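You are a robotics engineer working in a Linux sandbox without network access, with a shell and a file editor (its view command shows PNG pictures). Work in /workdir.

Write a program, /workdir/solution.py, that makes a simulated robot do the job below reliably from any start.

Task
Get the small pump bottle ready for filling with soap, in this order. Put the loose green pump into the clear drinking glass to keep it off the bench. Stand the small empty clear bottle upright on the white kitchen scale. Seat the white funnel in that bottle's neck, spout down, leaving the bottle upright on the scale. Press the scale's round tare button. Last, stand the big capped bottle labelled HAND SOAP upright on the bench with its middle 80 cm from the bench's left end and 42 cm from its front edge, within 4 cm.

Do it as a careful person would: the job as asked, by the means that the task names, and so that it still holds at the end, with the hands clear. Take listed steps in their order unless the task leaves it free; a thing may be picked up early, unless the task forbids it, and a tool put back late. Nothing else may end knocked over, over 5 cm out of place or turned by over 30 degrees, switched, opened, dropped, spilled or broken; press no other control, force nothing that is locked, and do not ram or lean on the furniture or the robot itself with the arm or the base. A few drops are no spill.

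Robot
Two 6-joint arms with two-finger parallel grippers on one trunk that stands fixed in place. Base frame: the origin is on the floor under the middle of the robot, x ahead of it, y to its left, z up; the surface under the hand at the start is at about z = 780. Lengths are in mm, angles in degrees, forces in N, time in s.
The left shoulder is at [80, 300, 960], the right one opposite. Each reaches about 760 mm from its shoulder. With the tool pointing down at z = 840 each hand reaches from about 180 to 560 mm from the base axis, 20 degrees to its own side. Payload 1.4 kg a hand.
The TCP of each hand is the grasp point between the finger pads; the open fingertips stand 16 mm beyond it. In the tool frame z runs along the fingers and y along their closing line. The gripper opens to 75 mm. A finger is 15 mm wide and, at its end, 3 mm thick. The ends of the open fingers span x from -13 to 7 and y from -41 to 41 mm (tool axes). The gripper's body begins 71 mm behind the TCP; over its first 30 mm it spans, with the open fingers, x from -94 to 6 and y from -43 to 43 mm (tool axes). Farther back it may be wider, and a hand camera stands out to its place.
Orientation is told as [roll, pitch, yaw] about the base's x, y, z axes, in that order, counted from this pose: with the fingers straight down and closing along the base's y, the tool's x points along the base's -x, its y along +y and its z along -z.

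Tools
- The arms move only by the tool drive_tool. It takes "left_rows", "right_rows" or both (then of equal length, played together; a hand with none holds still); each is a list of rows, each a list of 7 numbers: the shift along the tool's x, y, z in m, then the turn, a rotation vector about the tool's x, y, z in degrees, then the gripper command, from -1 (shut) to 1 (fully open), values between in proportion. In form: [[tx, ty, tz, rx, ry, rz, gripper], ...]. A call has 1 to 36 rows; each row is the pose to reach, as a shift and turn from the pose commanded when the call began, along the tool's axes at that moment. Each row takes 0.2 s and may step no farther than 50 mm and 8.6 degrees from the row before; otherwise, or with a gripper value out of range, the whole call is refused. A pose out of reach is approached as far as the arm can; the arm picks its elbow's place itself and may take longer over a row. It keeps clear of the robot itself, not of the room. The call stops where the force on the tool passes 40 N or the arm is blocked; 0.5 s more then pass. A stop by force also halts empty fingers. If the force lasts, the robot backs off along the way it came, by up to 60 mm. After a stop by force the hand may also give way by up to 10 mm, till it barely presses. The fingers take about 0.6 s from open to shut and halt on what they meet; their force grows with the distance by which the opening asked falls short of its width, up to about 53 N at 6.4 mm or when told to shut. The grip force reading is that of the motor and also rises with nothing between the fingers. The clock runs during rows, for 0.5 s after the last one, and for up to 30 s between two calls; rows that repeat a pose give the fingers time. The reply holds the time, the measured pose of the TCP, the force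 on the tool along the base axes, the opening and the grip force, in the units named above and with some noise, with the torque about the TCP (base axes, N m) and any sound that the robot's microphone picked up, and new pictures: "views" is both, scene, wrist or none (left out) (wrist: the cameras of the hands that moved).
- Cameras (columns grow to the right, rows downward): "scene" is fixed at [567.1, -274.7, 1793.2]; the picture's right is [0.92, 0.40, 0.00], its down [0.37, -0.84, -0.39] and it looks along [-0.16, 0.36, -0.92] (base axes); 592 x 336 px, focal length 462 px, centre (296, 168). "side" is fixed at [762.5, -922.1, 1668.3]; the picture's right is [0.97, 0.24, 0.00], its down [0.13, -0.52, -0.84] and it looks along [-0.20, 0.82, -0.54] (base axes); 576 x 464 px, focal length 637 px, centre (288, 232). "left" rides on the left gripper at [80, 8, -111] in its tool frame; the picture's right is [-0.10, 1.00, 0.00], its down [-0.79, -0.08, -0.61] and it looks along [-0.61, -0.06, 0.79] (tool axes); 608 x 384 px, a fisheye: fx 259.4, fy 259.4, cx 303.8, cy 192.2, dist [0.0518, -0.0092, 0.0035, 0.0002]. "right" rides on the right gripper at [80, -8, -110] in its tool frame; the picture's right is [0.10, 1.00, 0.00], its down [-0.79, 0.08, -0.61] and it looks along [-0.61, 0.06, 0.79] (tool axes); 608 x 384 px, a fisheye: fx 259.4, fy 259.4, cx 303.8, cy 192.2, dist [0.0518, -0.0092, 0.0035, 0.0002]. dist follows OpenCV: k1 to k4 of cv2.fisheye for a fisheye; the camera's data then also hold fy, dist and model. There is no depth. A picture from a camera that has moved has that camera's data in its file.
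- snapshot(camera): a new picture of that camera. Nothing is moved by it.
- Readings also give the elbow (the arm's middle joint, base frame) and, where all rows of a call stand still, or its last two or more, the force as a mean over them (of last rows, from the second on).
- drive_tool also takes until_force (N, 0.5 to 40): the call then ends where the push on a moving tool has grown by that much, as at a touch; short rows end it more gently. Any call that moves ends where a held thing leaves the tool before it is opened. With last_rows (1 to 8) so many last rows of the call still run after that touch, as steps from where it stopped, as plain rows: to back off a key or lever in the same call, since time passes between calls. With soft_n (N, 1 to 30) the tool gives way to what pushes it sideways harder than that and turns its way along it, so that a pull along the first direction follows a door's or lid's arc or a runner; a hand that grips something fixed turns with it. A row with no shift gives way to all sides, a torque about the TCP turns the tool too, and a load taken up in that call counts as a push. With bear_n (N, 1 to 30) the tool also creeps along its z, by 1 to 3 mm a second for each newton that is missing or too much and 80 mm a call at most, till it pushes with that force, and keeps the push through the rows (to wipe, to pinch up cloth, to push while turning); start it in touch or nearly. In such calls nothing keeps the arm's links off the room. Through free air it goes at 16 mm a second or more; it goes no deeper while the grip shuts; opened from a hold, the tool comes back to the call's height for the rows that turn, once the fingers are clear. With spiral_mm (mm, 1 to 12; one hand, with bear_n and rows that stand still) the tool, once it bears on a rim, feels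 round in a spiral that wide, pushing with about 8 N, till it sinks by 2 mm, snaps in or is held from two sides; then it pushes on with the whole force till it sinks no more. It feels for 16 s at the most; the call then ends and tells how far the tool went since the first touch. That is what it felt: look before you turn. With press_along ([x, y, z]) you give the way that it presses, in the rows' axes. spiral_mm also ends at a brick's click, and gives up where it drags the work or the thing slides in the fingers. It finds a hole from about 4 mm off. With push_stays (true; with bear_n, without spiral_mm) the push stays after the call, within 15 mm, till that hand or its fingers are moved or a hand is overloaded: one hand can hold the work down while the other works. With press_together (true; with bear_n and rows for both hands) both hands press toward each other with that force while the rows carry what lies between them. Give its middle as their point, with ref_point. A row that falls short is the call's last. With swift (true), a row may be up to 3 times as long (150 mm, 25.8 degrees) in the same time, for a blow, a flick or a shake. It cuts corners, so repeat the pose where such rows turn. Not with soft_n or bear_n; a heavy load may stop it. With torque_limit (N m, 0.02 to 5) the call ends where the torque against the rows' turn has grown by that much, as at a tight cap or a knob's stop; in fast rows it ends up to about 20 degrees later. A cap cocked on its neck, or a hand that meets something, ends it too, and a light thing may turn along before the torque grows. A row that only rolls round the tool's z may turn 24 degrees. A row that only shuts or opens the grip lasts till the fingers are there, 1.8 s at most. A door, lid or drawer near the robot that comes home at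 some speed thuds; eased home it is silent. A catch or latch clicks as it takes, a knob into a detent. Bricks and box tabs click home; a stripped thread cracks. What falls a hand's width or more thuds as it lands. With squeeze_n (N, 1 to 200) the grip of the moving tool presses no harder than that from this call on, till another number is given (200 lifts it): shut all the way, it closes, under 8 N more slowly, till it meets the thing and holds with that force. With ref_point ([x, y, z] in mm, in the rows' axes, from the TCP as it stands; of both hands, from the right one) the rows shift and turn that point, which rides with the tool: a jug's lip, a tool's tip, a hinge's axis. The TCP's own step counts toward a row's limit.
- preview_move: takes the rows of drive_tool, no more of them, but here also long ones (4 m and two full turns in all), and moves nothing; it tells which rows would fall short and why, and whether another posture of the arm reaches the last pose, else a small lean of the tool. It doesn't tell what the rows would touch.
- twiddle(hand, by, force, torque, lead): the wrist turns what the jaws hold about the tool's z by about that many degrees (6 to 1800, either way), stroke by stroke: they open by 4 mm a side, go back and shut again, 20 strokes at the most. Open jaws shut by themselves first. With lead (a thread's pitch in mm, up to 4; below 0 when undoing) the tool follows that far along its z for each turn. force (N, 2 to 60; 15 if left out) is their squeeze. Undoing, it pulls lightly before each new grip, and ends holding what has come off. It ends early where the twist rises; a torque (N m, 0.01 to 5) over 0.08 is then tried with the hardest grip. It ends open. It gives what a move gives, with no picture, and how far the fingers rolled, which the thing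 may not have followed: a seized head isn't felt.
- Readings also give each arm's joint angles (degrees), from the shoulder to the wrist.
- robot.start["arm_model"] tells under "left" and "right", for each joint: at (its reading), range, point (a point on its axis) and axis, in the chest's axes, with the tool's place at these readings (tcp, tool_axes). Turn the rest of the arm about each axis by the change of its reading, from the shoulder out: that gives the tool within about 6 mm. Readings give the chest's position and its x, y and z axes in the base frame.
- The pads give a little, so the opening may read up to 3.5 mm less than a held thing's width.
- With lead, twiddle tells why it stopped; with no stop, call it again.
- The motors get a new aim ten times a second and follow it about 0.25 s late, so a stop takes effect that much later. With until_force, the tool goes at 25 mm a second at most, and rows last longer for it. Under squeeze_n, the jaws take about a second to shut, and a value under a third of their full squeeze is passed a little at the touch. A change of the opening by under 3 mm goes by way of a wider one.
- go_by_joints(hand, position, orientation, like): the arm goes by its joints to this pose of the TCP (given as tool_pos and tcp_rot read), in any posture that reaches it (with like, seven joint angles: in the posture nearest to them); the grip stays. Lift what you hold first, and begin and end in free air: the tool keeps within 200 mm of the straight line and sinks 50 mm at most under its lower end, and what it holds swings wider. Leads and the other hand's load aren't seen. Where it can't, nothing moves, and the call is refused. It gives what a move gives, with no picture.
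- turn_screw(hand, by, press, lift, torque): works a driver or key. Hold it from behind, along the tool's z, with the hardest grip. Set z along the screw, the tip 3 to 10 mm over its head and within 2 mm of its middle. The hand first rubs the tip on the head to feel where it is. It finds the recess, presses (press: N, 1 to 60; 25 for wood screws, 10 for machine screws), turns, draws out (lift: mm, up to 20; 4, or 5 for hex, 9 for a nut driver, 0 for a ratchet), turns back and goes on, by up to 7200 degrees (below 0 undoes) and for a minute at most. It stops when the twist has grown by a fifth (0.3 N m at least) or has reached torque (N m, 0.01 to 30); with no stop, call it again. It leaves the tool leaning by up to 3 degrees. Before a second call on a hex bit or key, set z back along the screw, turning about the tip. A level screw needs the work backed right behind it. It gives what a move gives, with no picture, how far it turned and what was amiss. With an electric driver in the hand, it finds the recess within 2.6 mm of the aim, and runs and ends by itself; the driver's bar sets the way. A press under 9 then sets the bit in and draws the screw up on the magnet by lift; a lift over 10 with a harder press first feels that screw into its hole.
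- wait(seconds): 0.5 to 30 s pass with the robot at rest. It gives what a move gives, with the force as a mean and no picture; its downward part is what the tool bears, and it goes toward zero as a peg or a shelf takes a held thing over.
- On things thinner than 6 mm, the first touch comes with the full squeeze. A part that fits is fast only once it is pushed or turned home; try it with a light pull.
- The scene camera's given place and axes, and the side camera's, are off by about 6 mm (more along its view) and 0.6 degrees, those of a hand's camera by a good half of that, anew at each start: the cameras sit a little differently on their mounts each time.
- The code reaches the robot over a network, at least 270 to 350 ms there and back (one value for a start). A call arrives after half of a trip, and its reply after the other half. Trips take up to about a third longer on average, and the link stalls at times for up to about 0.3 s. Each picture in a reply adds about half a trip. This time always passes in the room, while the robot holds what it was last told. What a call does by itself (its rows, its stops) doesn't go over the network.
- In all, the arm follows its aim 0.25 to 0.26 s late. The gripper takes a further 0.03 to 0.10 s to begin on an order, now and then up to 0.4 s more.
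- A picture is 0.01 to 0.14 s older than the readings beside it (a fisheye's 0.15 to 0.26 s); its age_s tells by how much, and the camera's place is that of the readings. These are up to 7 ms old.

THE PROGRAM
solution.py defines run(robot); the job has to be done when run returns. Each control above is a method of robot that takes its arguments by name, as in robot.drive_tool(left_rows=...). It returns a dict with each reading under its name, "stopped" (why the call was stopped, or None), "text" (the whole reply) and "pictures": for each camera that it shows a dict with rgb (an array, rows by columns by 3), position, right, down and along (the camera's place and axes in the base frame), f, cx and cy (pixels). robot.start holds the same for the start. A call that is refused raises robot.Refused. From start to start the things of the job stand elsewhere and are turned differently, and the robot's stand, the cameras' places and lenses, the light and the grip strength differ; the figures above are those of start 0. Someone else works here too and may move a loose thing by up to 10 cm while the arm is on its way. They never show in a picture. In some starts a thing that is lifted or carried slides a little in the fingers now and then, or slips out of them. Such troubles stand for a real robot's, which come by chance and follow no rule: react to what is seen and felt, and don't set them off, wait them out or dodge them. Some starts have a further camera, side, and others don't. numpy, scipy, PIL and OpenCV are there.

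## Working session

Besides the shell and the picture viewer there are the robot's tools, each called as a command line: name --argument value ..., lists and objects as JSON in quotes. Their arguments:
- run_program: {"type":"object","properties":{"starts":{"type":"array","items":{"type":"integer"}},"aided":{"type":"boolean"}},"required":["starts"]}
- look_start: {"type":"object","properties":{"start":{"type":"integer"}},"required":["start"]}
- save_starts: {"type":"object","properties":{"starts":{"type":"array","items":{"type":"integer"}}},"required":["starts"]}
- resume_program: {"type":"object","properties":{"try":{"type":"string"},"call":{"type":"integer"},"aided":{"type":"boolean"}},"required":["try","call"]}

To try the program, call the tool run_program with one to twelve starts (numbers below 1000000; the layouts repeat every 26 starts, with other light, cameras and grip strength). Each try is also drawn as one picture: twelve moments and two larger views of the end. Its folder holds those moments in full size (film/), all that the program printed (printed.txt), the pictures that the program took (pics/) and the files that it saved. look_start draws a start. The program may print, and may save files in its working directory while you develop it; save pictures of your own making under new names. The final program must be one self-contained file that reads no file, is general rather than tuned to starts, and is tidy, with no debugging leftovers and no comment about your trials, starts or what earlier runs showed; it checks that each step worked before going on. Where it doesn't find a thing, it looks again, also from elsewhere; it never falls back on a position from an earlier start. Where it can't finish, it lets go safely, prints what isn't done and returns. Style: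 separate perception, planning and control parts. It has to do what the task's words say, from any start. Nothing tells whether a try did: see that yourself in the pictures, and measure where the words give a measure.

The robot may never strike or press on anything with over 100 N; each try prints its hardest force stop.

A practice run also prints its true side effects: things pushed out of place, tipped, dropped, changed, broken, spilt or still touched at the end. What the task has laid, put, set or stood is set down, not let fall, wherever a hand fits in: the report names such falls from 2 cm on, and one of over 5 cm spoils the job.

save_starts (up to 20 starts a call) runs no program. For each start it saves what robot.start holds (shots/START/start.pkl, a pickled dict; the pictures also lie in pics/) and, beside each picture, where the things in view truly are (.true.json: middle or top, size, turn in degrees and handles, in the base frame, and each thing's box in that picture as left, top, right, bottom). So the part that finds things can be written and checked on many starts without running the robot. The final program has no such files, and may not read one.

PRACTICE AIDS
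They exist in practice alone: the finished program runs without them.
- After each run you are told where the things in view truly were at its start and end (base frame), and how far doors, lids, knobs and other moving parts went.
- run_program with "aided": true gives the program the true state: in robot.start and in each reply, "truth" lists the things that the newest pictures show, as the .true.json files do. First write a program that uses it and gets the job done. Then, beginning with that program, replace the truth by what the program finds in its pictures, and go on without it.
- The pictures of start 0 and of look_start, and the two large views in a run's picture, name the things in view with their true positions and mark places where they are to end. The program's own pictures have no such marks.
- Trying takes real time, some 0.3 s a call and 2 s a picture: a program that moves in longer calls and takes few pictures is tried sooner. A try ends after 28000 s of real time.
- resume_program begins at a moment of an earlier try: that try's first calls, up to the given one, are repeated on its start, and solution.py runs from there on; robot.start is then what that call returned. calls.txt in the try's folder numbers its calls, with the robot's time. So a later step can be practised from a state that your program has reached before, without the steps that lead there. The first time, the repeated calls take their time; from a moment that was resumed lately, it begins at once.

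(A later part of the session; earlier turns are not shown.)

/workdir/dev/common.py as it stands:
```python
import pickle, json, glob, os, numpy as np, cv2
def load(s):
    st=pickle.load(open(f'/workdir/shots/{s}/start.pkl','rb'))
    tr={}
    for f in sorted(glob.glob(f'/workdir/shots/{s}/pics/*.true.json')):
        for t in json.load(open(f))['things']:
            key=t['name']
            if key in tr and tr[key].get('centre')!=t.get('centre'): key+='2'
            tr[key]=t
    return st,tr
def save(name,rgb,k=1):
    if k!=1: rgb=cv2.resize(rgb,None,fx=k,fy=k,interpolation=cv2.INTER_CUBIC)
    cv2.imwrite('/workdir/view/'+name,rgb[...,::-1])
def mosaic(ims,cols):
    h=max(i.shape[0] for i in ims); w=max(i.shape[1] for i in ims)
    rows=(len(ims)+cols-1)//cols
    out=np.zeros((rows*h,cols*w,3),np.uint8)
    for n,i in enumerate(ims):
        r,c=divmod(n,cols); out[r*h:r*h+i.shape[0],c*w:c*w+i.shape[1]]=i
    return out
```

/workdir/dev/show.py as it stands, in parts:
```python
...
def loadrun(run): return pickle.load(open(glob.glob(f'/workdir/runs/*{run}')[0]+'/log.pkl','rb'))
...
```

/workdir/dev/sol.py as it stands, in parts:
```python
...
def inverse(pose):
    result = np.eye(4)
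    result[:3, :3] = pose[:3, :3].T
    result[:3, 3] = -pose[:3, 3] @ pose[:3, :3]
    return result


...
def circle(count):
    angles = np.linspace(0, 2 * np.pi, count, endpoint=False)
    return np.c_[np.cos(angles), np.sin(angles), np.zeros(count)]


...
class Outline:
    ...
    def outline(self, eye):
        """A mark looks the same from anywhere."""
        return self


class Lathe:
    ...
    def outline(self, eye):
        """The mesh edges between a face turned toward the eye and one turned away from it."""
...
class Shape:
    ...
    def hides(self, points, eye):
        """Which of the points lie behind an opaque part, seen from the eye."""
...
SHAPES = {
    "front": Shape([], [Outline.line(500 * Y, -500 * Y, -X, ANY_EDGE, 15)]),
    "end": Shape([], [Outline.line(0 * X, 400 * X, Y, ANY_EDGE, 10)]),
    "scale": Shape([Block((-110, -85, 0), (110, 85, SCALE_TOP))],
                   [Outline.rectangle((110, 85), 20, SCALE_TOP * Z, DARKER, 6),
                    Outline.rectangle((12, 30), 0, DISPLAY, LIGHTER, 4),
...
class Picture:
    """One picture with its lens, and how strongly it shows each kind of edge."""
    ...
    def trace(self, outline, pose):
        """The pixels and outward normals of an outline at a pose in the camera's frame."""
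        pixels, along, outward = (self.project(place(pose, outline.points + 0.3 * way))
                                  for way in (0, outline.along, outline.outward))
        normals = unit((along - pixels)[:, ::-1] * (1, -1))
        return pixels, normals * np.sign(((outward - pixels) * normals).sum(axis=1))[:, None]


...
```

run_program --starts '[25,23,38,39,40,41,42,43,44,45,46,47]' --aided true

```text
start 25: the program ran to its end; ended at 270 s after 124 calls; force stops 0; side effects: none; picture: runs/025_start25/film.png
truly, at the start (base frame, mm): green pump middle [428.0, 307.0, 794.0], turned 45.0 degrees; tumbler middle [331.0, 253.0, 826.0], turned -58.0 degrees; clear bottle middle [456.0, 465.0, 844.0], turned 64.0 degrees; kitchen scale pan top [296.0, 550.0, 798.0], turned -45.0 degrees; small funnel middle [635.0, 287.0, 816.0], turned 95.0 degrees; kitchen scale tare button middle [261.0, 438.0, 799.0], slid to -0.0 (shut 0.0, open 2.0); soap refill bottle middle [568.0, 573.0, 868.0], turned 111.0 degrees; bench top [658.0, 516.0, 780.0], turned -45.0 degrees; green pump head middle [485.0, 244.0, 792.0], slid to -0.0 (shut 0.0, open 11.0); kitchen scale middle [283.0, 537.0, 789.0], turned -45.0 degrees; refill bottle cap middle [568.0, 573.0, 950.0], turned 111.0 degrees; mug middle [785.0, 163.0, 827.0], turned -70.0 degrees
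truly, at the end (base frame, mm): green pump middle [337.0, 255.0, 844.0], turned 24.0 degrees; tumbler middle [331.0, 253.0, 826.0], turned -58.0 degrees; clear bottle middle [296.0, 553.0, 862.0], turned 119.0 degrees; kitchen scale pan top [296.0, 550.0, 798.0], turned -45.0 degrees; small funnel middle [296.0, 553.0, 930.0], turned 142.0 degrees; kitchen scale tare button middle [261.0, 438.0, 799.0], slid to -0.0 (shut 0.0, open 2.0); soap refill bottle middle [579.0, 460.0, 868.0], turned 99.0 degrees; bench top [658.0, 516.0, 780.0], turned -45.0 degrees; kitchen scale middle [283.0, 537.0, 789.0], turned -45.0 degrees; green pump head middle [392.0, 268.0, 908.0], slid to -0.0 (shut 0.0, open 11.0)
truly, parts that move: kitchen scale tare button slides from 0 (shut) to 2 (open) mm: -0 at the start, -0 to 2 on the way, -0 at the end; green pump head slides from 0 (shut) to 11 (open) mm: -0 at the start, -0 to -0 on the way, -0 at the end
125 calls; cpu 27; []

start 23: the program ran to its end; ended at 295 s after 127 calls; force stops 0; side effects: none; picture: runs/025_start23/film.png
truly, at the start (base frame, mm): green pump middle [470.0, 65.0, 794.0], turned 0.0 degrees; tumbler middle [321.0, 157.0, 826.0], turned 142.0 degrees; clear bottle middle [597.0, 179.0, 844.0], turned -117.0 degrees; kitchen scale pan top [548.0, 330.0, 798.0], turned -90.0 degrees; small funnel middle [647.0, -41.0, 816.0], turned -50.0 degrees; kitchen scale tare button middle [444.0, 275.0, 799.0], slid to -0.0 (shut 0.0, open 2.0); soap refill bottle middle [765.0, 186.0, 868.0], turned -6.0 degrees; bench top [780.0, 50.0, 780.0], turned -90.0 degrees; kitchen scale middle [530.0, 330.0, 789.0], turned -90.0 degrees; mug middle [620.0, -290.0, 827.0], turned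 -115.0 degrees; mug middle [600.0, -440.0, 827.0], turned -75.0 degrees; green pump head middle [465.0, -20.0, 792.0], slid to -0.0 (shut 0.0, open 11.0); refill bottle cap middle [765.0, 186.0, 950.0], turned -6.0 degrees; night light middle [612.0, -616.0, 800.0], turned 110.0 degrees; kettle switch middle [753.0, -537.0, 818.0], turned to 0.0 degrees (shut 0.0, open 14.0); teaspoon middle [810.0, -280.0, 787.0], turned -6.0 degrees
truly, at the end (base frame, mm): green pump middle [328.0, 151.0, 844.0], turned 69.0 degrees; tumbler middle [321.0, 155.0, 826.0], turned 146.0 degrees; clear bottle middle [550.0, 329.0, 862.0], turned -101.0 degrees; kitchen scale pan top [548.0, 330.0, 798.0], turned -90.0 degrees; small funnel middle [550.0, 329.0, 930.0], turned -16.0 degrees; kitchen scale tare button middle [444.0, 275.0, 799.0], slid to -0.0 (shut 0.0, open 2.0); soap refill bottle middle [691.0, 49.0, 868.0], turned -20.0 degrees; bench top [780.0, 50.0, 780.0], turned -90.0 degrees
truly, parts that move: kitchen scale tare button slides from 0 (shut) to 2 (open) mm: -0 at the start, -0 to 2 on the way, -0 at the end; green pump head slides from 0 (shut) to 11 (open) mm: -0 at the start, -0 to -0 on the way, -0 at the end; kettle switch turns from 0 (shut) to 14 (open) degrees: 0 at the start, 0 to 0 on the way, 0 at the end
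128 calls; cpu 35; []

start 38: the program ran to its end; ended at 291 s after 124 calls; force stops 0; side effects: none; picture: runs/025_start38/film.png
truly, at the start (base frame, mm): green pump middle [520.0, -185.0, 794.0], turned 0.0 degrees; tumbler middle [436.0, -201.0, 826.0], turned 59.0 degrees; clear bottle middle [648.0, -61.0, 844.0], turned -22.0 degrees; kitchen scale pan top [598.0, 80.0, 798.0], turned -90.0 degrees; small funnel middle [654.0, -290.0, 816.0], turned -8.0 degrees; kitchen scale tare button middle [494.0, 25.0, 799.0], slid to -0.0 (shut 0.0, open 2.0); soap refill bottle middle [781.0, -73.0, 868.0], turned -51.0 degrees; bench top [830.0, -200.0, 780.0], turned -90.0 degrees; green pump head middle [515.0, -270.0, 792.0], slid to -0.0 (shut 0.0, open 11.0); kitchen scale middle [580.0, 80.0, 789.0], turned -90.0 degrees; mug middle [670.0, -540.0, 827.0], turned -115.0 degrees; face cloth middle [751.0, 399.0, 783.0], its own corners [[588.0, 549.0, 783.0], [601.0, 247.0, 783.0], [905.0, 255.0, 783.0], [891.0, 557.0, 783.0]], 100% lying open
truly, at the end (base frame, mm): green pump middle [443.0, -202.0, 843.0], turned 86.0 degrees; tumbler middle [436.0, -201.0, 826.0], turned 59.0 degrees; clear bottle middle [600.0, 82.0, 862.0], turned 15.0 degrees; kitchen scale pan top [598.0, 80.0, 798.0], turned -90.0 degrees; small funnel middle [600.0, 82.0, 930.0], turned 11.0 degrees; kitchen scale tare button middle [494.0, 25.0, 799.0], slid to -0.0 (shut 0.0, open 2.0); soap refill bottle middle [742.0, -184.0, 868.0], turned -45.0 degrees; bench top [830.0, -200.0, 780.0], turned -90.0 degrees
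truly, parts that move: kitchen scale tare button slides from 0 (shut) to 2 (open) mm: -0 at the start, -0 to 2 on the way, -0 at the end; green pump head slides from 0 (shut) to 11 (open) mm: -0 at the start, -0 to -0 on the way, -0 at the end
125 calls; cpu 30; []

start 39: the program ran to its end; ended at 391 s after 157 calls; force stops 0; side effects: none; picture: runs/025_start39/film.png
truly, at the start (base frame, mm): green pump middle [470.0, -135.0, 794.0], turned 0.0 degrees; tumbler middle [340.0, -82.0, 826.0], turned -37.0 degrees; clear bottle middle [584.0, -18.0, 844.0], turned 101.0 degrees; kitchen scale pan top [548.0, 130.0, 798.0], turned -90.0 degrees; small funnel middle [671.0, -251.0, 816.0], turned -128.0 degrees; kitchen scale tare button middle [444.0, 75.0, 799.0], slid to -0.0 (shut 0.0, open 2.0); soap refill bottle middle [735.0, -33.0, 868.0], turned 12.0 degrees; bench top [780.0, -150.0, 780.0], turned -90.0 degrees; green pump head middle [465.0, -220.0, 792.0], slid to -0.0 (shut 0.0, open 11.0); kitchen scale middle [530.0, 130.0, 789.0], turned -90.0 degrees; mug middle [620.0, -490.0, 827.0], turned -115.0 degrees; face cloth middle [701.0, 449.0, 783.0], its own corners [[538.0, 599.0, 783.0], [551.0, 297.0, 783.0], [855.0, 305.0, 783.0], [841.0, 607.0, 783.0]], 100% lying open; mug middle [600.0, -640.0, 827.0], turned -75.0 degrees; refill bottle cap middle [735.0, -33.0, 950.0], turned 12.0 degrees
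truly, at the end (base frame, mm): green pump middle [347.0, -79.0, 844.0], turned -5.0 degrees; tumbler middle [340.0, -82.0, 826.0], turned -37.0 degrees; clear bottle middle [547.0, 129.0, 862.0], turned 114.0 degrees; kitchen scale pan top [548.0, 130.0, 798.0], turned -90.0 degrees; small funnel middle [547.0, 129.0, 930.0], turned -108.0 degrees; kitchen scale tare button middle [444.0, 75.0, 799.0], slid to -0.0 (shut 0.0, open 2.0); soap refill bottle middle [693.0, -145.0, 868.0], turned 6.0 degrees; bench top [780.0, -150.0, 780.0], turned -90.0 degrees
truly, parts that move: kitchen scale tare button slides from 0 (shut) to 2 (open) mm: -0 at the start, -0 to 2 on the way, -0 at the end; green pump head slides from 0 (shut) to 11 (open) mm: -0 at the start, -0 to -0 on the way, -0 at the end
158 calls; cpu 101; []

start 40: the program ran to its end; ended at 307 s after 127 calls; force stops 0; side effects: none; picture: runs/025_start40/film.png
truly, at the start (base frame, mm): green pump middle [420.0, 15.0, 794.0], turned 0.0 degrees; tumbler middle [317.0, 140.0, 826.0], turned 3.0 degrees; clear bottle middle [550.0, 139.0, 844.0], turned -157.0 degrees; kitchen scale pan top [498.0, 280.0, 798.0], turned -90.0 degrees; small funnel middle [629.0, -119.0, 816.0], turned -54.0 degrees; kitchen scale tare button middle [394.0, 225.0, 799.0], slid to -0.0 (shut 0.0, open 2.0); soap refill bottle middle [714.0, 131.0, 868.0], turned 170.0 degrees; bench top [730.0, 0.0, 780.0], turned -90.0 degrees; kitchen scale middle [480.0, 280.0, 789.0], turned -90.0 degrees; mug middle [570.0, -340.0, 827.0], turned -115.0 degrees; mug middle [550.0, -490.0, 827.0], turned -75.0 degrees; green pump head middle [415.0, -70.0, 792.0], slid to -0.0 (shut 0.0,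 open 11.0); refill bottle cap middle [714.0, 131.0, 950.0], turned 170.0 degrees; teaspoon middle [760.0, -330.0, 787.0], turned -6.0 degrees; face cloth middle [651.0, 599.0, 783.0], its own corners [[488.0, 749.0, 783.0], [501.0, 447.0, 783.0], [805.0, 455.0, 783.0], [791.0, 757.0, 783.0]], 100% lying open; night light middle [562.0, -666.0, 800.0], turned 110.0 degrees
truly, at the end (base frame, mm): green pump middle [319.0, 134.0, 844.0], turned -93.0 degrees; tumbler middle [317.0, 140.0, 826.0], turned 3.0 degrees; clear bottle middle [499.0, 282.0, 862.0], turned -141.0 degrees; kitchen scale pan top [498.0, 280.0, 798.0], turned -90.0 degrees; small funnel middle [499.0, 282.0, 930.0], turned -19.0 degrees; kitchen scale tare button middle [394.0, 225.0, 799.0], slid to -0.0 (shut 0.0, open 2.0); soap refill bottle middle [645.0, 0.0, 868.0], turned 155.0 degrees; bench top [730.0, 0.0, 780.0], turned -90.0 degrees
truly, parts that move: kitchen scale tare button slides from 0 (shut) to 2 (open) mm: -0 at the start, -0 to 2 on the way, -0 at the end; green pump head slides from 0 (shut) to 11 (open) mm: -0 at the start, -0 to -0 on the way, -0 at the end; kettle switch turns from 0 (shut) to 14 (open) degrees: 0 at the start, 0 to 0 on the way, 0 at the end
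128 calls; cpu 35; []

start 41: the program ran to its end; ended at 231 s after 95 calls; force stops 0; side effects: funnel tipped; picture: runs/025_start41/film.png
truly, at the start (base frame, mm): green pump middle [420.0, 15.0, 794.0], turned 0.0 degrees; tumbler middle [340.0, 84.0, 826.0], turned -66.0 degrees; clear bottle middle [551.0, 105.0, 844.0], turned -169.0 degrees; kitchen scale pan top [498.0, 280.0, 798.0], turned -90.0 degrees; small funnel middle [662.0, 16.0, 816.0], turned 166.0 degrees; kitchen scale tare button middle [394.0, 225.0, 799.0], slid to -0.0 (shut 0.0, open 2.0); soap refill bottle middle [715.0, 112.0, 868.0], turned -84.0 degrees; bench top [730.0, 0.0, 780.0], turned -90.0 degrees; kitchen scale middle [480.0, 280.0, 789.0], turned -90.0 degrees; mug middle [570.0, -340.0, 827.0], turned -115.0 degrees; mug middle [550.0, -490.0, 827.0], turned -75.0 degrees; green pump head middle [415.0, -70.0, 792.0], slid to -0.0 (shut 0.0, open 11.0); refill bottle cap middle [715.0, 112.0, 950.0], turned -84.0 degrees; teaspoon middle [760.0, -330.0, 787.0], turned -6.0 degrees; face cloth middle [651.0, 599.0, 783.0], its own corners [[488.0, 749.0, 783.0], [501.0, 447.0, 783.0], [805.0, 455.0, 783.0], [791.0, 757.0, 783.0]], 100% lying open; night light middle [562.0, -666.0, 800.0], turned 110.0 degrees
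truly, at the end (base frame, mm): green pump middle [343.0, 77.0, 844.0], turned 30.0 degrees; tumbler middle [340.0, 84.0, 826.0], turned -66.0 degrees; clear bottle middle [499.0, 284.0, 862.0], turned -161.0 degrees; kitchen scale pan top [498.0, 280.0, 798.0], turned -90.0 degrees; small funnel middle [734.0, -33.0, 799.0], turned -170.0 degrees; kitchen scale tare button middle [394.0, 225.0, 799.0], slid to -0.0 (shut 0.0, open 2.0); soap refill bottle middle [715.0, 112.0, 868.0], turned -84.0 degrees; bench top [730.0, 0.0, 780.0], turned -90.0 degrees
truly, parts that move: kitchen scale tare button slides from 0 (shut) to 2 (open) mm: -0 at the start, -0 to -0 on the way, -0 at the end; green pump head slides from 0 (shut) to 11 (open) mm: -0 at the start, -0 to -0 on the way, -0 at the end; kettle switch turns from 0 (shut) to 14 (open) degrees: 0 at the start, 0 to 0 on the way, 0 at the end
Trouble: the funnel is not where it was
Trouble: no hand can take the funnel where it is
Trouble: no hand can take the funnel where it is
Trouble: no hand can take the funnel where it is
Trouble: no hand can take the funnel where it is
Trouble: no hand can take the funnel where it is
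Trouble: no hand can take the funnel where it is
Trouble: no hand can take the funnel where it is
Trouble: no hand can take the funnel where it is
Not done: seat the funnel in the bottle
Not done: press the tare button
Not done: stand the soap bottle at its place
96 calls; cpu 45; ['80', '85', '88', '89', '90', '91', '92', '93', '94']

start 42: the program ran to its end; ended at 402 s after 165 calls; force stops 0; side effects: none; picture: runs/025_start42/film.png
truly, at the start (base frame, mm): green pump middle [520.0, -185.0, 794.0], turned 0.0 degrees; tumbler middle [353.0, -118.0, 826.0], turned 173.0 degrees; clear bottle middle [631.0, -86.0, 844.0], turned 38.0 degrees; kitchen scale pan top [598.0, 80.0, 798.0], turned -90.0 degrees; small funnel middle [598.0, -301.0, 816.0], turned 44.0 degrees; kitchen scale tare button middle [494.0, 25.0, 799.0], slid to -0.0 (shut 0.0, open 2.0); soap refill bottle middle [793.0, -72.0, 868.0], turned -164.0 degrees; bench top [830.0, -200.0, 780.0], turned -90.0 degrees; green pump head middle [515.0, -270.0, 792.0], slid to -0.0 (shut 0.0, open 11.0); kitchen scale middle [580.0, 80.0, 789.0], turned -90.0 degrees; mug middle [670.0, -540.0, 827.0], turned -115.0 degrees; face cloth middle [751.0, 399.0, 783.0], its own corners [[588.0, 549.0, 783.0], [601.0, 247.0, 783.0], [905.0, 255.0, 783.0], [891.0, 557.0, 783.0]], 100% lying open
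truly, at the end (base frame, mm): green pump middle [354.0, -111.0, 844.0], turned 132.0 degrees; tumbler middle [353.0, -118.0, 826.0], turned 173.0 degrees; clear bottle middle [600.0, 81.0, 862.0], turned 54.0 degrees; kitchen scale pan top [598.0, 80.0, 798.0], turned -90.0 degrees; small funnel middle [600.0, 81.0, 930.0], turned 74.0 degrees; kitchen scale tare button middle [494.0, 25.0, 799.0], slid to -0.0 (shut 0.0, open 2.0); soap refill bottle middle [743.0, -203.0, 868.0], turned -178.0 degrees; bench top [830.0, -200.0, 780.0], turned -90.0 degrees
truly, parts that move: kitchen scale tare button slides from 0 (shut) to 2 (open) mm: -0 at the start, -0 to 2 on the way, -0 at the end; green pump head slides from 0 (shut) to 11 (open) mm: -0 at the start, -0 to -0 on the way, -0 at the end
Trouble: the funnel cannot be set down as it is held
166 calls; cpu 42; ['88']

start 43: the program ran to its end; ended at 344 s after 137 calls; force stops 0; side effects: none; picture: runs/025_start43/film.png
truly, at the start (base frame, mm): green pump middle [470.0, -135.0, 794.0], turned 0.0 degrees; tumbler middle [483.0, -14.0, 826.0], turned 93.0 degrees; clear bottle middle [593.0, -17.0, 844.0], turned 95.0 degrees; kitchen scale pan top [548.0, 130.0, 798.0], turned -90.0 degrees; small funnel middle [602.0, -294.0, 816.0], turned 165.0 degrees; kitchen scale tare button middle [444.0, 75.0, 799.0], slid to -0.0 (shut 0.0, open 2.0); soap refill bottle middle [762.0, -22.0, 868.0], turned 143.0 degrees; bench top [780.0, -150.0, 780.0], turned -90.0 degrees; green pump head middle [465.0, -220.0, 792.0], slid to -0.0 (shut 0.0, open 11.0); kitchen scale middle [530.0, 130.0, 789.0], turned -90.0 degrees; mug middle [620.0, -490.0, 827.0], turned -115.0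 degrees; face cloth middle [701.0, 449.0, 783.0], its own corners [[538.0, 599.0, 783.0], [551.0, 297.0, 783.0], [855.0, 305.0, 783.0], [841.0, 607.0, 783.0]], 100% lying open; mug middle [600.0, -640.0, 827.0], turned -75.0 degrees
truly, at the end (base frame, mm): green pump middle [488.0, -8.0, 844.0], turned 95.0 degrees; tumbler middle [483.0, -14.0, 826.0], turned 93.0 degrees; clear bottle middle [551.0, 131.0, 862.0], turned 108.0 degrees; kitchen scale pan top [548.0, 130.0, 798.0], turned -90.0 degrees; small funnel middle [551.0, 131.0, 930.0], turned -176.0 degrees; kitchen scale tare button middle [444.0, 75.0, 799.0], slid to -0.0 (shut 0.0, open 2.0); soap refill bottle middle [691.0, -150.0, 868.0], turned 132.0 degrees; bench top [780.0, -150.0, 780.0], turned -90.0 degrees
truly, parts that move: kitchen scale tare button slides from 0 (shut) to 2 (open) mm: -0 at the start, -0 to 2 on the way, -0 at the end; green pump head slides from 0 (shut) to 11 (open) mm: -0 at the start, -0 to -0 on the way, -0 at the end
Trouble: the funnel is not where it was
solution.py:1038: RuntimeWarning: Mean of empty slice.
  scores[group] = np.sqrt(scores[group]) * np.where(picture.shows(pixels), edges, 0.25).mean(axis=0)
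  ret = um.true_divide(
138 calls; cpu 53; ['69']

start 44: the program ran to its end; ended at 315 s after 136 calls; force stops 0; side effects: none; picture: runs/025_start44/film.png
truly, at the start (base frame, mm): green pump middle [420.0, -185.0, 794.0], turned 0.0 degrees; tumbler middle [300.0, -113.0, 826.0], turned 75.0 degrees; clear bottle middle [544.0, -66.0, 844.0], turned -174.0 degrees; kitchen scale pan top [498.0, 80.0, 798.0], turned -90.0 degrees; small funnel middle [581.0, -211.0, 816.0], turned 133.0 degrees; kitchen scale tare button middle [394.0, 25.0, 799.0], slid to -0.0 (shut 0.0, open 2.0); soap refill bottle middle [698.0, -61.0, 868.0], turned -76.0 degrees; bench top [730.0, -200.0, 780.0], turned -90.0 degrees; green pump head middle [415.0, -270.0, 792.0], slid to -0.0 (shut 0.0, open 11.0); kitchen scale middle [480.0, 80.0, 789.0], turned -90.0 degrees; face cloth middle [651.0, 399.0, 783.0], its own corners [[488.0, 549.0, 783.0], [501.0, 247.0, 783.0], [805.0, 255.0, 783.0], [791.0, 557.0, 783.0]], 100% lying open; mug middle [570.0, -540.0, 827.0], turned -115.0 degrees; refill bottle cap middle [698.0, -61.0, 950.0], turned -76.0 degrees; mug middle [550.0, -690.0, 827.0], turned -75.0 degrees
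truly, at the end (base frame, mm): green pump middle [305.0, -108.0, 844.0], turned 116.0 degrees; tumbler middle [300.0, -113.0, 826.0], turned 75.0 degrees; clear bottle middle [499.0, 79.0, 862.0], turned -164.0 degrees; kitchen scale pan top [498.0, 80.0, 798.0], turned -90.0 degrees; small funnel middle [499.0, 79.0, 930.0], turned 169.0 degrees; kitchen scale tare button middle [394.0, 25.0, 799.0], slid to -0.0 (shut 0.0, open 2.0); soap refill bottle middle [645.0, -197.0, 868.0], turned -89.0 degrees; bench top [730.0, -200.0, 780.0], turned -90.0 degrees
truly, parts that move: kitchen scale tare button slides from 0 (shut) to 2 (open) mm: -0 at the start, -0 to 2 on the way, -0 at the end; green pump head slides from 0 (shut) to 11 (open) mm: -0 at the start, -0 to -0 on the way, -0 at the end
137 calls; cpu 38; []

start 45: the program ran to its end; ended at 308 s after 127 calls; force stops 0; side effects: none; picture: runs/025_start45/film.png
truly, at the start (base frame, mm): green pump middle [470.0, -85.0, 794.0], turned 0.0 degrees; tumbler middle [465.0, 38.0, 826.0], turned 98.0 degrees; clear bottle middle [600.0, 3.0, 844.0], turned 78.0 degrees; kitchen scale pan top [548.0, 180.0, 798.0], turned -90.0 degrees; small funnel middle [558.0, -233.0, 816.0], turned 13.0 degrees; kitchen scale tare button middle [444.0, 125.0, 799.0], slid to -0.0 (shut 0.0, open 2.0); soap refill bottle middle [740.0, 10.0, 868.0], turned -69.0 degrees; bench top [780.0, -100.0, 780.0], turned -90.0 degrees; green pump head middle [465.0, -170.0, 792.0], slid to -0.0 (shut 0.0, open 11.0); kitchen scale middle [530.0, 180.0, 789.0], turned -90.0 degrees; mug middle [620.0, -440.0, 827.0], turned -115.0 degrees; mug middle [600.0, -590.0, 827.0], turned -75.0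 degrees; face cloth middle [701.0, 499.0, 783.0], its own corners [[538.0, 649.0, 783.0], [551.0, 347.0, 783.0], [855.0, 355.0, 783.0], [841.0, 657.0, 783.0]], 100% lying open
truly, at the end (base frame, mm): green pump middle [472.0, 40.0, 844.0], turned 46.0 degrees; tumbler middle [465.0, 38.0, 826.0], turned 98.0 degrees; clear bottle middle [549.0, 181.0, 862.0], turned 123.0 degrees; kitchen scale pan top [548.0, 180.0, 798.0], turned -90.0 degrees; small funnel middle [549.0, 181.0, 930.0], turned 44.0 degrees; kitchen scale tare button middle [444.0, 125.0, 799.0], slid to -0.0 (shut 0.0, open 2.0); soap refill bottle middle [694.0, -97.0, 868.0], turned -77.0 degrees; bench top [780.0, -100.0, 780.0], turned -90.0 degrees
truly, parts that move: kitchen scale tare button slides from 0 (shut) to 2 (open) mm: -0 at the start, -0 to 2 on the way, -0 at the end; green pump head slides from 0 (shut) to 11 (open) mm: -0 at the start, -0 to -0 on the way, -0 at the end
128 calls; cpu 39; []

start 46: the program ran to its end; ended at 279 s after 121 calls; force stops 0; side effects: none; picture: runs/025_start46/film.png
truly, at the start (base frame, mm): green pump middle [520.0, -185.0, 794.0], turned 0.0 degrees; tumbler middle [411.0, -175.0, 826.0], turned -1.0 degrees; clear bottle middle [637.0, -79.0, 844.0], turned -76.0 degrees; kitchen scale pan top [598.0, 80.0, 798.0], turned -90.0 degrees; small funnel middle [614.0, -197.0, 816.0], turned 120.0 degrees; kitchen scale tare button middle [494.0, 25.0, 799.0], slid to -0.0 (shut 0.0, open 2.0); soap refill bottle middle [794.0, -78.0, 868.0], turned 62.0 degrees; bench top [830.0, -200.0, 780.0], turned -90.0 degrees; green pump head middle [515.0, -270.0, 792.0], slid to -0.0 (shut 0.0, open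 11.0); kitchen scale middle [580.0, 80.0, 789.0], turned -90.0 degrees; mug middle [670.0, -540.0, 827.0], turned -115.0 degrees; face cloth middle [751.0, 399.0, 783.0], its own corners [[588.0, 549.0, 783.0], [601.0, 247.0, 783.0], [905.0, 255.0, 783.0], [891.0, 557.0, 783.0]], 100% lying open
truly, at the end (base frame, mm): green pump middle [418.0, -175.0, 844.0], turned 29.0 degrees; tumbler middle [411.0, -175.0, 826.0], turned -1.0 degrees; clear bottle middle [600.0, 79.0, 862.0], turned -32.0 degrees; kitchen scale pan top [598.0, 80.0, 798.0], turned -90.0 degrees; small funnel middle [600.0, 79.0, 930.0], turned 114.0 degrees; kitchen scale tare button middle [494.0, 25.0, 799.0], slid to -0.0 (shut 0.0, open 2.0); soap refill bottle middle [741.0, -196.0, 868.0], turned 55.0 degrees; bench top [830.0, -200.0, 780.0], turned -90.0 degrees
truly, parts that move: kitchen scale tare button slides from 0 (shut) to 2 (open) mm: -0 at the start, -0 to 2 on the way, -0 at the end; green pump head slides from 0 (shut) to 11 (open) mm: -0 at the start, -0 to -0 on the way, -0 at the end
122 calls; cpu 31; []

start 47: the program ran to its end; ended at 390 s after 175 calls; force stops 0; side effects: tumbler tipped; tumbler was pushed out of place; picture: runs/025_start47/film.png
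truly, at the start (base frame, mm): green pump middle [463.0, 201.0, 794.0], turned 45.0 degrees; tumbler middle [293.0, 143.0, 826.0], turned 146.0 degrees; clear bottle middle [485.0, 385.0, 844.0], turned 37.0 degrees; kitchen scale pan top [331.0, 444.0, 798.0], turned -45.0 degrees; small funnel middle [564.0, 308.0, 816.0], turned 96.0 degrees; kitchen scale tare button middle [296.0, 332.0, 799.0], slid to -0.0 (shut 0.0, open 2.0); soap refill bottle middle [598.0, 482.0, 868.0], turned 91.0 degrees; bench top [693.0, 410.0, 780.0], turned -45.0 degrees; kitchen scale middle [318.0, 431.0, 789.0], turned -45.0 degrees; green pump head middle [520.0, 138.0, 792.0], slid to -0.0 (shut 0.0, open 11.0); refill bottle cap middle [598.0, 482.0, 950.0], turned 91.0 degrees
truly, at the end (base frame, mm): green pump middle [419.0, 298.0, 794.0], turned 27.0 degrees; tumbler middle [299.0, 256.0, 817.0], turned -48.0 degrees; clear bottle middle [485.0, 385.0, 844.0], turned 37.0 degrees; kitchen scale pan top [331.0, 444.0, 798.0], turned -45.0 degrees; small funnel middle [564.0, 308.0, 816.0], turned 96.0 degrees; kitchen scale tare button middle [296.0, 332.0, 799.0], slid to -0.0 (shut 0.0, open 2.0); soap refill bottle middle [598.0, 482.0, 868.0], turned 91.0 degrees; bench top [693.0, 410.0, 780.0], turned -45.0 degrees; kitchen scale middle [318.0, 431.0, 789.0], turned -45.0 degrees; face cloth middle [213.0, 778.0, 783.0], its own corners [[-8.0, 768.0, 783.0], [215.0, 564.0, 783.0], [424.0, 785.0, 783.0], [201.0, 989.0, 783.0]], 100% lying open
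truly, parts that move: kitchen scale tare button slides from 0 (shut) to 2 (open) mm: -0 at the start, -0 to -0 on the way, -0 at the end; green pump head slides from 0 (shut) to 11 (open) mm: -0 at the start, -0 to -0 on the way, -0 at the end
Trouble: the pump cannot be set down as it is held
Trouble: the glass was not found
Trouble: the glass was not found
Not done: put the pump into the glass
Not done: stand the clear bottle on the scale
Not done: seat the funnel in the bottle
Not done: press the tare button
Not done: stand the soap bottle at its place
176 calls; cpu 44; ['33', '112', '174']
```

```bash
cd /workdir/dev; ./tr 025_start47 14 50 170 | grep -v "SEEK_IN\| try \|REACH" | awk '!(/look/ && /\[-?0\. -?0\. -?0\.\]/)' | head -90
```

```text
 14 look left [ -3.2 1.1 -11.5] fro0.74 pum0.67 fun0.88 gla0.93
 15 move left t 54.5 [488. 178.5 875.2] err [-1.1 0.2 -0.2] F [-0.6 0.7 1.4] w 50.2
 16 look left [-0.1 -0.4 -0.3] fro0.88 pum0.70 fun0.88 gla0.97
 17 move left t 57.4 [494.1 173.3 836. ] err [ 0.3 0.1 -0.2] F [ 2. -0.4 0.8] w 50.2
 18 look left [-0.1 -0.4 0.3] fro0.94 pum0.65 fun0.86
 19 move left t 60.2 [498.1 168.2 801.2] err [-0. -0.7 -0.7] F [-1.4 0.2 1.9] w 50.2
 20 look left [-0.1 -0.1 0. ] fro0.96 pum0.69 fun0.86
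 21 grip (0, 30) w 27.7 27.8
 22 look left [-0.2 0.1 -0. ] fro0.95 pum0.68 fun0.85 grip [ -2.6 0. 3.9 47.6 -69.8 -56.2]
 22 PUT_DOWN pump left
 23 true green pump [462, 202, 795] -> [461, 202, 818]
 23 move left t 65.9 [496.7 169.3 822. ] err [-0.4 0.6 -0.1] F [ 0.5 -0.9 -1.9] w 27.7
 24 look left [-0.2 -0.6 -0.4] fro0.95 pum0.70 fun0.86 grip [ -1.7 0.2 3.8 47.7 -69.9 -56.4]
 24 look left [ 0. 0. -0.] pum0.74 grip [ -1.5 0.1 3.5 51.3 -68.4 -60.8]
 24 LOWER left
 25 true green pump [461, 202, 818] -> [341, 162, 958]
 26 true green pump [341, 162, 958] -> [294, 137, 948]
 26 move left t 77.5 [299.8 117.2 994.4] err [ 0.4 0.2 -0.3] F [ 1.9 -0.9 0.8] w 27.7
 27 look left [-0.2 -0.1 -0.2] fro0.93 pum0.66 grip [ -1. 0.3 3.8 45.9 -68.5 -56.3]
 27 look left [ 0. -0. 0.] pum0.66 grip [ -0.7 0.4 3.4 45.6 -68.6 -56.1]
 27 look left [ 0. -0. 0.] pum0.68 grip [ -0.6 0.4 3.2 45. -69. -55.5]
 28 true green pump [294, 137, 948] -> [294, 135, 895]
 28 move left t 81.5 [299.7 116.2 941.9] err [ 0.7 0. -1.3] F [ 0. -0.6 2. ] w 27.7
 29 look left [-0.5 -0.2 -1.4] fro0.82 pum0.66 gla0.88 grip [ -0.9 0.3 3.1 45.9 -68.1 -56.2]
 29 look left [ 0. 0. -0.] pum0.66 grip [ -0.6 0.4 2.6 45.7 -68. -56.1]
 30 true green pump [294, 135, 895] -> [294, 135, 852]
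 30 move left t 86.0 [298.6 116.6 897.6] err [-0.8 0.9 -1.6] F [-0.6 0.8 2.5] w 27.7
 31 look left [ 0.3 -0.1 -0.5] fro0.62 pum0.50 gla0.88 grip [ -0.3 0.4 2.9 45.9 -68.1 -56. ]
 31 look left [ 0. -0. 0.] pum0.70 grip [-19.7 0.4 5.5 34.7 -52.8 -61.5]
 32 true green pump [294, 135, 852] -> [293, 136, 910]
 32 move left t 89.4 [298.7 117.3 956.5] err [-0.3 0.8 2.3] F [ 0.6 -1.5 -1.8] w 27.7
 33 look left [-0.4 -0. -0.4] fro0.90 pum0.73 gla0.89 grip [-20.1 0.3 6.3 36.2 -52.5 -63.1]
 33 TROUBLE the pump cannot be set down as it is held
 33 RECOVER left
 33 PUT_DOWN pump left
 34 true green pump [293, 136, 910] -> [293, 136, 936]
 34 move left t 92.4 [298.2 117.1 981.4] err [-0.2 -0.2 1.2] F [-0.6 -1.1 -2.1] w 27.7
 35 look left [-0. 0.1 -0.3] fro0.90 pum0.72 grip [-20.2 0.2 6.5 37.1 -52.8 -62.7]
 35 look left [ 0. 0. -0.] pum0.76 grip [-20. 0.1 6.4 36.3 -53.2 -64.3]
 35 LOWER left
 36 true green pump [293, 136, 936] -> [433, 264, 807]
 36 true tumbler [293, 143, 826] -> [299, 256, 817]
 36 move left t 97.5 [452.2 227.1 828.2] err [-5.1 -6. 5.5] F [-4.4 -1.4 2.1] w 27.7
 37 look left [-1.1 -2.7 0.5] fro0.84 pum0.66 fun0.90 gla0.54 grip [-21.4 0.1 6.6 35.7 -49.5 -63. ]
 37 look left [ 0. -0. 0.] pum0.76 grip [-35.2 -0.9 18.2 32.1 -39.6 -64.8]
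 37 LOWER left
 38 true green pump [433, 264, 807] -> [441, 285, 804]
 38 move left t 100.6 [459.5 245.6 822.1] err [10. -3.6 6.8] F [ 2.5 -2.6 2.6] w 27.7
 39 look left [ 0.1 -1.1 -0.7] fro0.84 pum0.22 fun0.84 gla0.22 bot0.82 grip [-35.2 -0.9 18.2 32.1 -39.6 -64.8]
 39 look left [ 0. -0. 0.] pum0.54 grip [-31.8 -1.4 27.5 32.5 -39.7 -63.8]
 39 look left [ 0. -0. 0.] pum0.53 grip [-37.9 -1.5 35. 33.7 -47.4 -66.5]
 40 true green pump [441, 285, 804] -> [421, 302, 800]
 40 move left t 103.5 [443.1 262.1 814.3] err [ -4.5 9.4 -10.4] F [ 1.5 -1.5 -0.9] w 27.7
 41 look left [ 1. -0.1 -0.3] fro0.78 pum0.42 fun0.83 gla0.20 bot0.81 grip [-31.9 -1.3 28.9 31. -39.9 -65.7]
 42 true green pump [421, 302, 800] -> [421, 300, 790]
 42 move left t 107.1 [443.4 258.2 796.8] err [-4.7 4.4 -5.4] F [-0.8 -0.7 4.7] w 27.7
 43 look left [-0.1 -0.4 0.2] fro0.78 pum0.51 fun0.84 gla0.16 bot0.86 grip [-28.8 -1.1 32.5 28.1 -38. -67.8]
 43 LET_GO left
 44 true green pump [421, 300, 790] -> [419, 298, 795]
 44 grip (50,) w 49.4 0.1
 45 look left [ 7.7 -11.8 0.2] fro0.76 pum0.72 fun0.81 gla0.29 bot0.84
 46 move left t 113.2 [418.5 297.8 843.8] err [-4.6 6.3 -8. ] F [ 0.7 0.2 -3. ] w 49.8
 47 look left [-0. -0.7 -1. ] fro0.76 sca0.78 pum0.63 fun0.69 gla0.25 bot0.70
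 48 move left t 116.9 [418.4 295.2 993.4] err [-0. -2.2 -5.6] F [-0.4 0.8 -2.3] w 49.8
 48 RECOVER right
 48 REVIEW
 49 move left t 122.6 [ 86.8 511.9 1057.9] err [-1.2 -3.2 6.8] F [1.6 0.9 1.9] w 49.8
 50 look scene 0 fro0.68 sca0.92 soa0.81 pum0.82 fun0.90 gla0.24 bot0.63 end0.92
 50 LOSE glass
 50 look scene 0 fro0.69 sca0.92 soa0.81 pum0.82 fun0.90 bot0.64 end0.92
 50 LOCATE glass
 50 find glass scene 0.30[311. 244.] 0.28[339. 264.] 0.27[118. 456.] 0.26[278. 222.]
 50 VIEW
```

```bash
cd /workdir/dev; ./tr 025_start47 31 31 200; python show.py all 025_start47 29 31 33; cat > t52.py <<'EOF'
from show import *
log,looks,_=loadrun('025_start47')
for i in range(20,37):
    for t in log[i][2].get('truth') or []:
        if 'pump' in t['name']: print(i,t['name'],t['centre'],t.get('size'))
EOF
python t52.py
```

```text
 31 look left [ 0.3 -0.1 -0.5] fro0.62 pum0.50 gla0.88 grip [ -0.3 0.4 2.9 45.9 -68.1 -56. ]
 31 SEEK_IN_HAND pump
 31 look left [0. 0. 0.] pum0.52 grip [ 3.1 0.7 -0.6 46.2 -67.9 -56.2]
 31 look left [ 0. -0. 0.] pum0.70 grip [-19.7 0.4 5.5 34.7 -52.8 -61.5]
20 green pump [463.0, 201.0, 794.0] [29.0, 28.0, 129.0]
20 green pump head [520.0, 138.0, 792.0] None
21 green pump [462.0, 202.0, 795.0] [29.0, 28.0, 129.0]
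21 green pump head [519.0, 138.0, 792.0] None
22 green pump [462.0, 202.0, 795.0] [29.0, 28.0, 129.0]
22 green pump head [519.0, 138.0, 792.0] None
23 green pump [461.0, 202.0, 818.0] [29.0, 28.0, 129.0]
23 green pump head [518.0, 138.0, 815.0] None
24 green pump [461.0, 202.0, 818.0] [29.0, 28.0, 129.0]
24 green pump head [518.0, 138.0, 815.0] None
25 green pump [341.0, 162.0, 958.0] [29.0, 28.0, 129.0]
25 green pump head [362.0, 101.0, 1014.0] None
26 green pump [294.0, 137.0, 948.0] [29.0, 28.0, 129.0]
26 green pump head [298.0, 92.0, 1020.0] None
27 green pump [294.0, 137.0, 948.0] [29.0, 28.0, 129.0]
27 green pump head [298.0, 92.0, 1020.0] None
28 green pump [294.0, 135.0, 895.0] [29.0, 28.0, 129.0]
28 green pump head [298.0, 92.0, 969.0] None
29 green pump [294.0, 135.0, 895.0] [29.0, 28.0, 129.0]
29 green pump head [298.0, 92.0, 969.0] None
30 green pump [294.0, 135.0, 852.0] [29.0, 28.0, 129.0]
30 green pump head [298.0, 93.0, 925.0] None
31 green pump [294.0, 135.0, 852.0] [29.0, 28.0, 129.0]
31 green pump head [298.0, 93.0, 925.0] None
32 green pump [293.0, 136.0, 910.0] [29.0, 28.0, 129.0]
32 green pump head [298.0, 94.0, 984.0] None
33 green pump [293.0, 136.0, 910.0] [29.0, 28.0, 129.0]
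33 green pump head [298.0, 94.0, 984.0] None
34 green pump [293.0, 136.0, 936.0] [29.0, 28.0, 129.0]
34 green pump head [297.0, 94.0, 1010.0] None
35 green pump [293.0, 136.0, 936.0] [29.0, 28.0, 129.0]
35 green pump head [297.0, 94.0, 1010.0] None
36 green pump [433.0, 264.0, 807.0] [29.0, 28.0, 129.0]
36 green pump head [461.0, 189.0, 836.0] None
```

View /workdir/dev/view/a.png

```text
The path /workdir/dev/view/a.png does not exist. Please provide a valid path.
```

```bash
cd /workdir/dev; grep -n "def save" -A3 dbg.py | head; ls /workdir/view | head -3
```

```text
a.png
b.png
m.png
```

View /workdir/view/a.png

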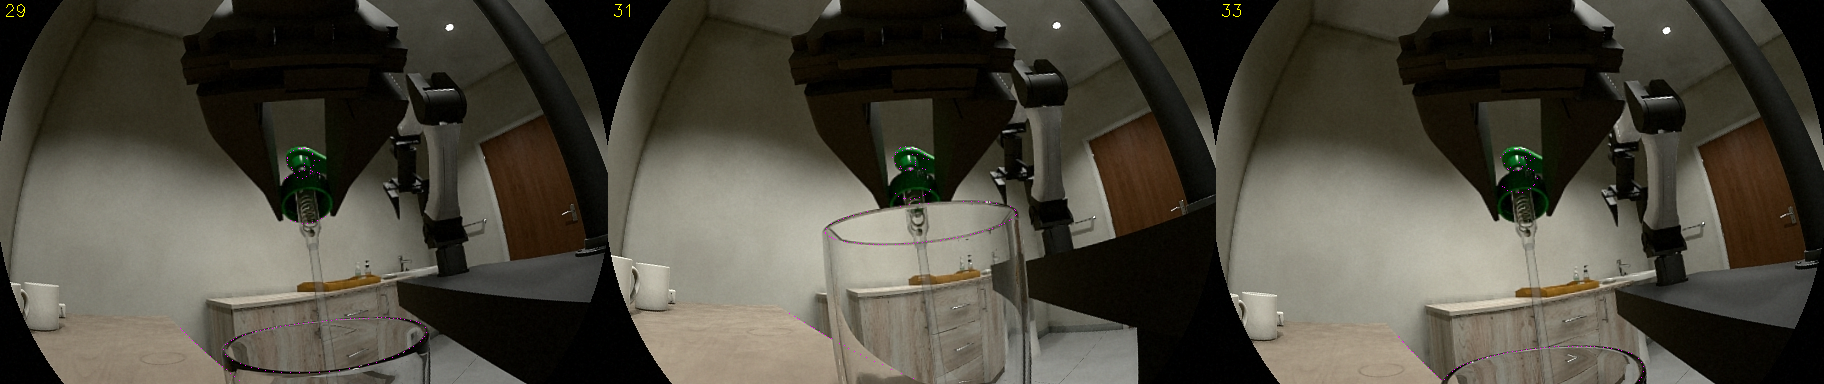

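```bash
cd /workdir/dev; cat > t53.py <<'EOF'
from show import *
ims=[]
for run,idx in (('025_start47',(22,29,33)),('025_start46',(29,))):
  log,looks,_=loadrun(run)
  for a in idx:
    i,c,cam,P,sup,op,tools=min(looks[::-1],key=lambda l:abs(l[0]-a));pic=Picture(c,log[i][2]['pictures'][c])
    rel=inverse(cam)@P['pump'];o=SHAPES['pump'].outline(inverse(rel)[:3,3]);px,_=pic.trace(o,rel)
    px=px[~SHAPES['pump'].hides(o.points,inverse(rel)[:3,3])]
    m=(px.min(0)+px.max(0))/2;x0,y0=(m-50).astype(int)
    im=cv2.resize((255*(pic.rgb[y0:y0+100,x0:x0+100]/255)**.6).astype(np.uint8),None,fx=4.5,fy=4.5,interpolation=cv2.INTER_CUBIC)
    for p in px: cv2.circle(im,tuple(((p-(x0,y0)+.5)*4.5).astype(int)),1,(255,0,255),-1)
    ims.append(im[::-1,::-1].copy())
save('a.png',mosaic(ims,4))
EOF
python t53.py; cat t45.py; ./tr 025_start42 84 90 170
```

```text
import glob,re,sys,numpy as np
for f in sorted(glob.glob('/workdir/runs/0[12]*/trace.txt')):
    L=open(f).read().split('\n')
    for i,l in enumerate(L):
        if 'SEEK_IN_HAND' in l:
            n=l.split()[-1][:3]
            j=i-1;base=[]
            while ' look ' in L[j]:
                base+=[float(x) for x in re.findall(n+r'([0-9.]+)',L[j])];j-=1
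            g0=[x for x in L[j+1:i] if 'grip' in x]
            k=i+1;new=[]
            while ' look ' in L[k]: new.append(L[k]);k+=1
            if len(base)!=1 or not g0: continue
            for x in new:
                v=re.findall(n+r'([0-9.]+)',x)
                if v and float(v[0])>base[0]+0.07: print(f.split('/')[-2],l.split()[0],n,base[0],g0[0].split('grip')[1],'->',v[0],x.split('grip')[1])
 85 look right [-0.4 1. 0.8] soa0.56 fun0.55 bot0.37 end0.94 grip [ 59.4 2.3 30.4 -0.4 -115.3 2.2]
 85 look left [-0. -0. 0.2] sca0.84 soa0.63 pum0.53 fun0.25 gla0.73 bot0.11
 85 SEEK_IN_HAND funnel
 85 look right [0. 0. 0.] fun0.77 grip [ 52.9 2.1 44.5 1.6 -124.5 0.5]
 85 look left [0. 0. 0.] fun0.25
 85 look right [-0. 0. 0.] fun0.78 grip [ 52.8 2.1 44.6 1.9 -124.4 0.3]
 85 look left [0. 0. 0.] fun0.43
 85 look right [-0.1 0.3 -0.2] fun0.73 grip [ 53. 2.3 43.6 2.7 -126.2 0. ]
 85 look left [ 0. -0. 0.1] fun0.41
 85 look right [-0. -0. 0.] fun0.78 grip [ 52.8 2.1 44.7 2.1 -124.4 0.1]
 85 look left [0. 0. 0.1] fun0.41
 85 look right [-0. -0. -0.] fun0.76 grip [ 53. 2. 43.4 2.8 -126. -0.2]
 85 look left [0. 0. 0.] fun0.25
 85 look right [-0. 0. -0.] fun0.78 grip [ 52.8 2.1 44.7 2.7 -124.3 -0.2]
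 85 look left [0. 0. 0.] fun0.24
 85 SEEK_NEARBY bottle
 85 find bottle right 0.15[755. 231.] 0.14[720. 227.] 0.13[747. 172.] 0.11[668. 169.]
 86 true clear bottle [610, 89, 864] -> [599, 84, 863]
 86 true small funnel [613, 92, 952] -> [611, 92, 976]
 86 move right t 213.0 [ 604.4 82.3 1007.2] err [-1. 0.3 -3.9] F [-1.3 -0.5 -1.5] w 63.4
 87 true clear bottle [599, 84, 863] -> [601, 80, 862]
 87 look right [-2.1 1.7 -2.3] soa0.46 fun0.84 bot0.73 end0.97 grip [ 52. 2.1 45.1 1.2 -125.9 0.9]
 87 SEEK_IN_HAND funnel
 87 look right [ 0. 0. -0.] fun0.84 grip [ 51.9 2.1 44.5 0.8 -126.9 1.4]
 87 look right [ 0. 0. -0.] fun0.84 grip [ 51.9 2.1 44.1 -0.1 -127.4 1.9]
 88 move left t 218.7 [ 92.4 512.6 1042.5] err [ 1.7 -0.1 2.7] F [ 1.3 1.3 -2.6] w 75.1
 88 TROUBLE the funnel cannot be set down as it is held
 88 RECOVER left
 88 RECOVER right
 88 PUT_DOWN funnel right
 89 true small funnel [612, 92, 977] -> [611, 92, 999]
 89 move right t 221.0 [ 601.6 83.6 1027.9] err [-1.1 -0.3 -2.5] F [-2.2 -2.5 -3.2] w 63.4
 90 look right [ 0.1 -0.3 -0. ] soa0.53 fun0.88 bot0.46 end0.97 grip [ 51.9 1.8 45. 0.6 -126.2 1.1]
 90 SEEK_IN_HAND funnel
 90 look right [ 0. 0. -0.] fun0.89 grip [ 51.9 1.8 44.8 0.4 -126.5 1.4]
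 90 look right [ 0. 0. -0.] fun0.89 grip [ 51.9 1.8 44.6 -0.3 -126.7 1.7]
 90 LOWER right
```

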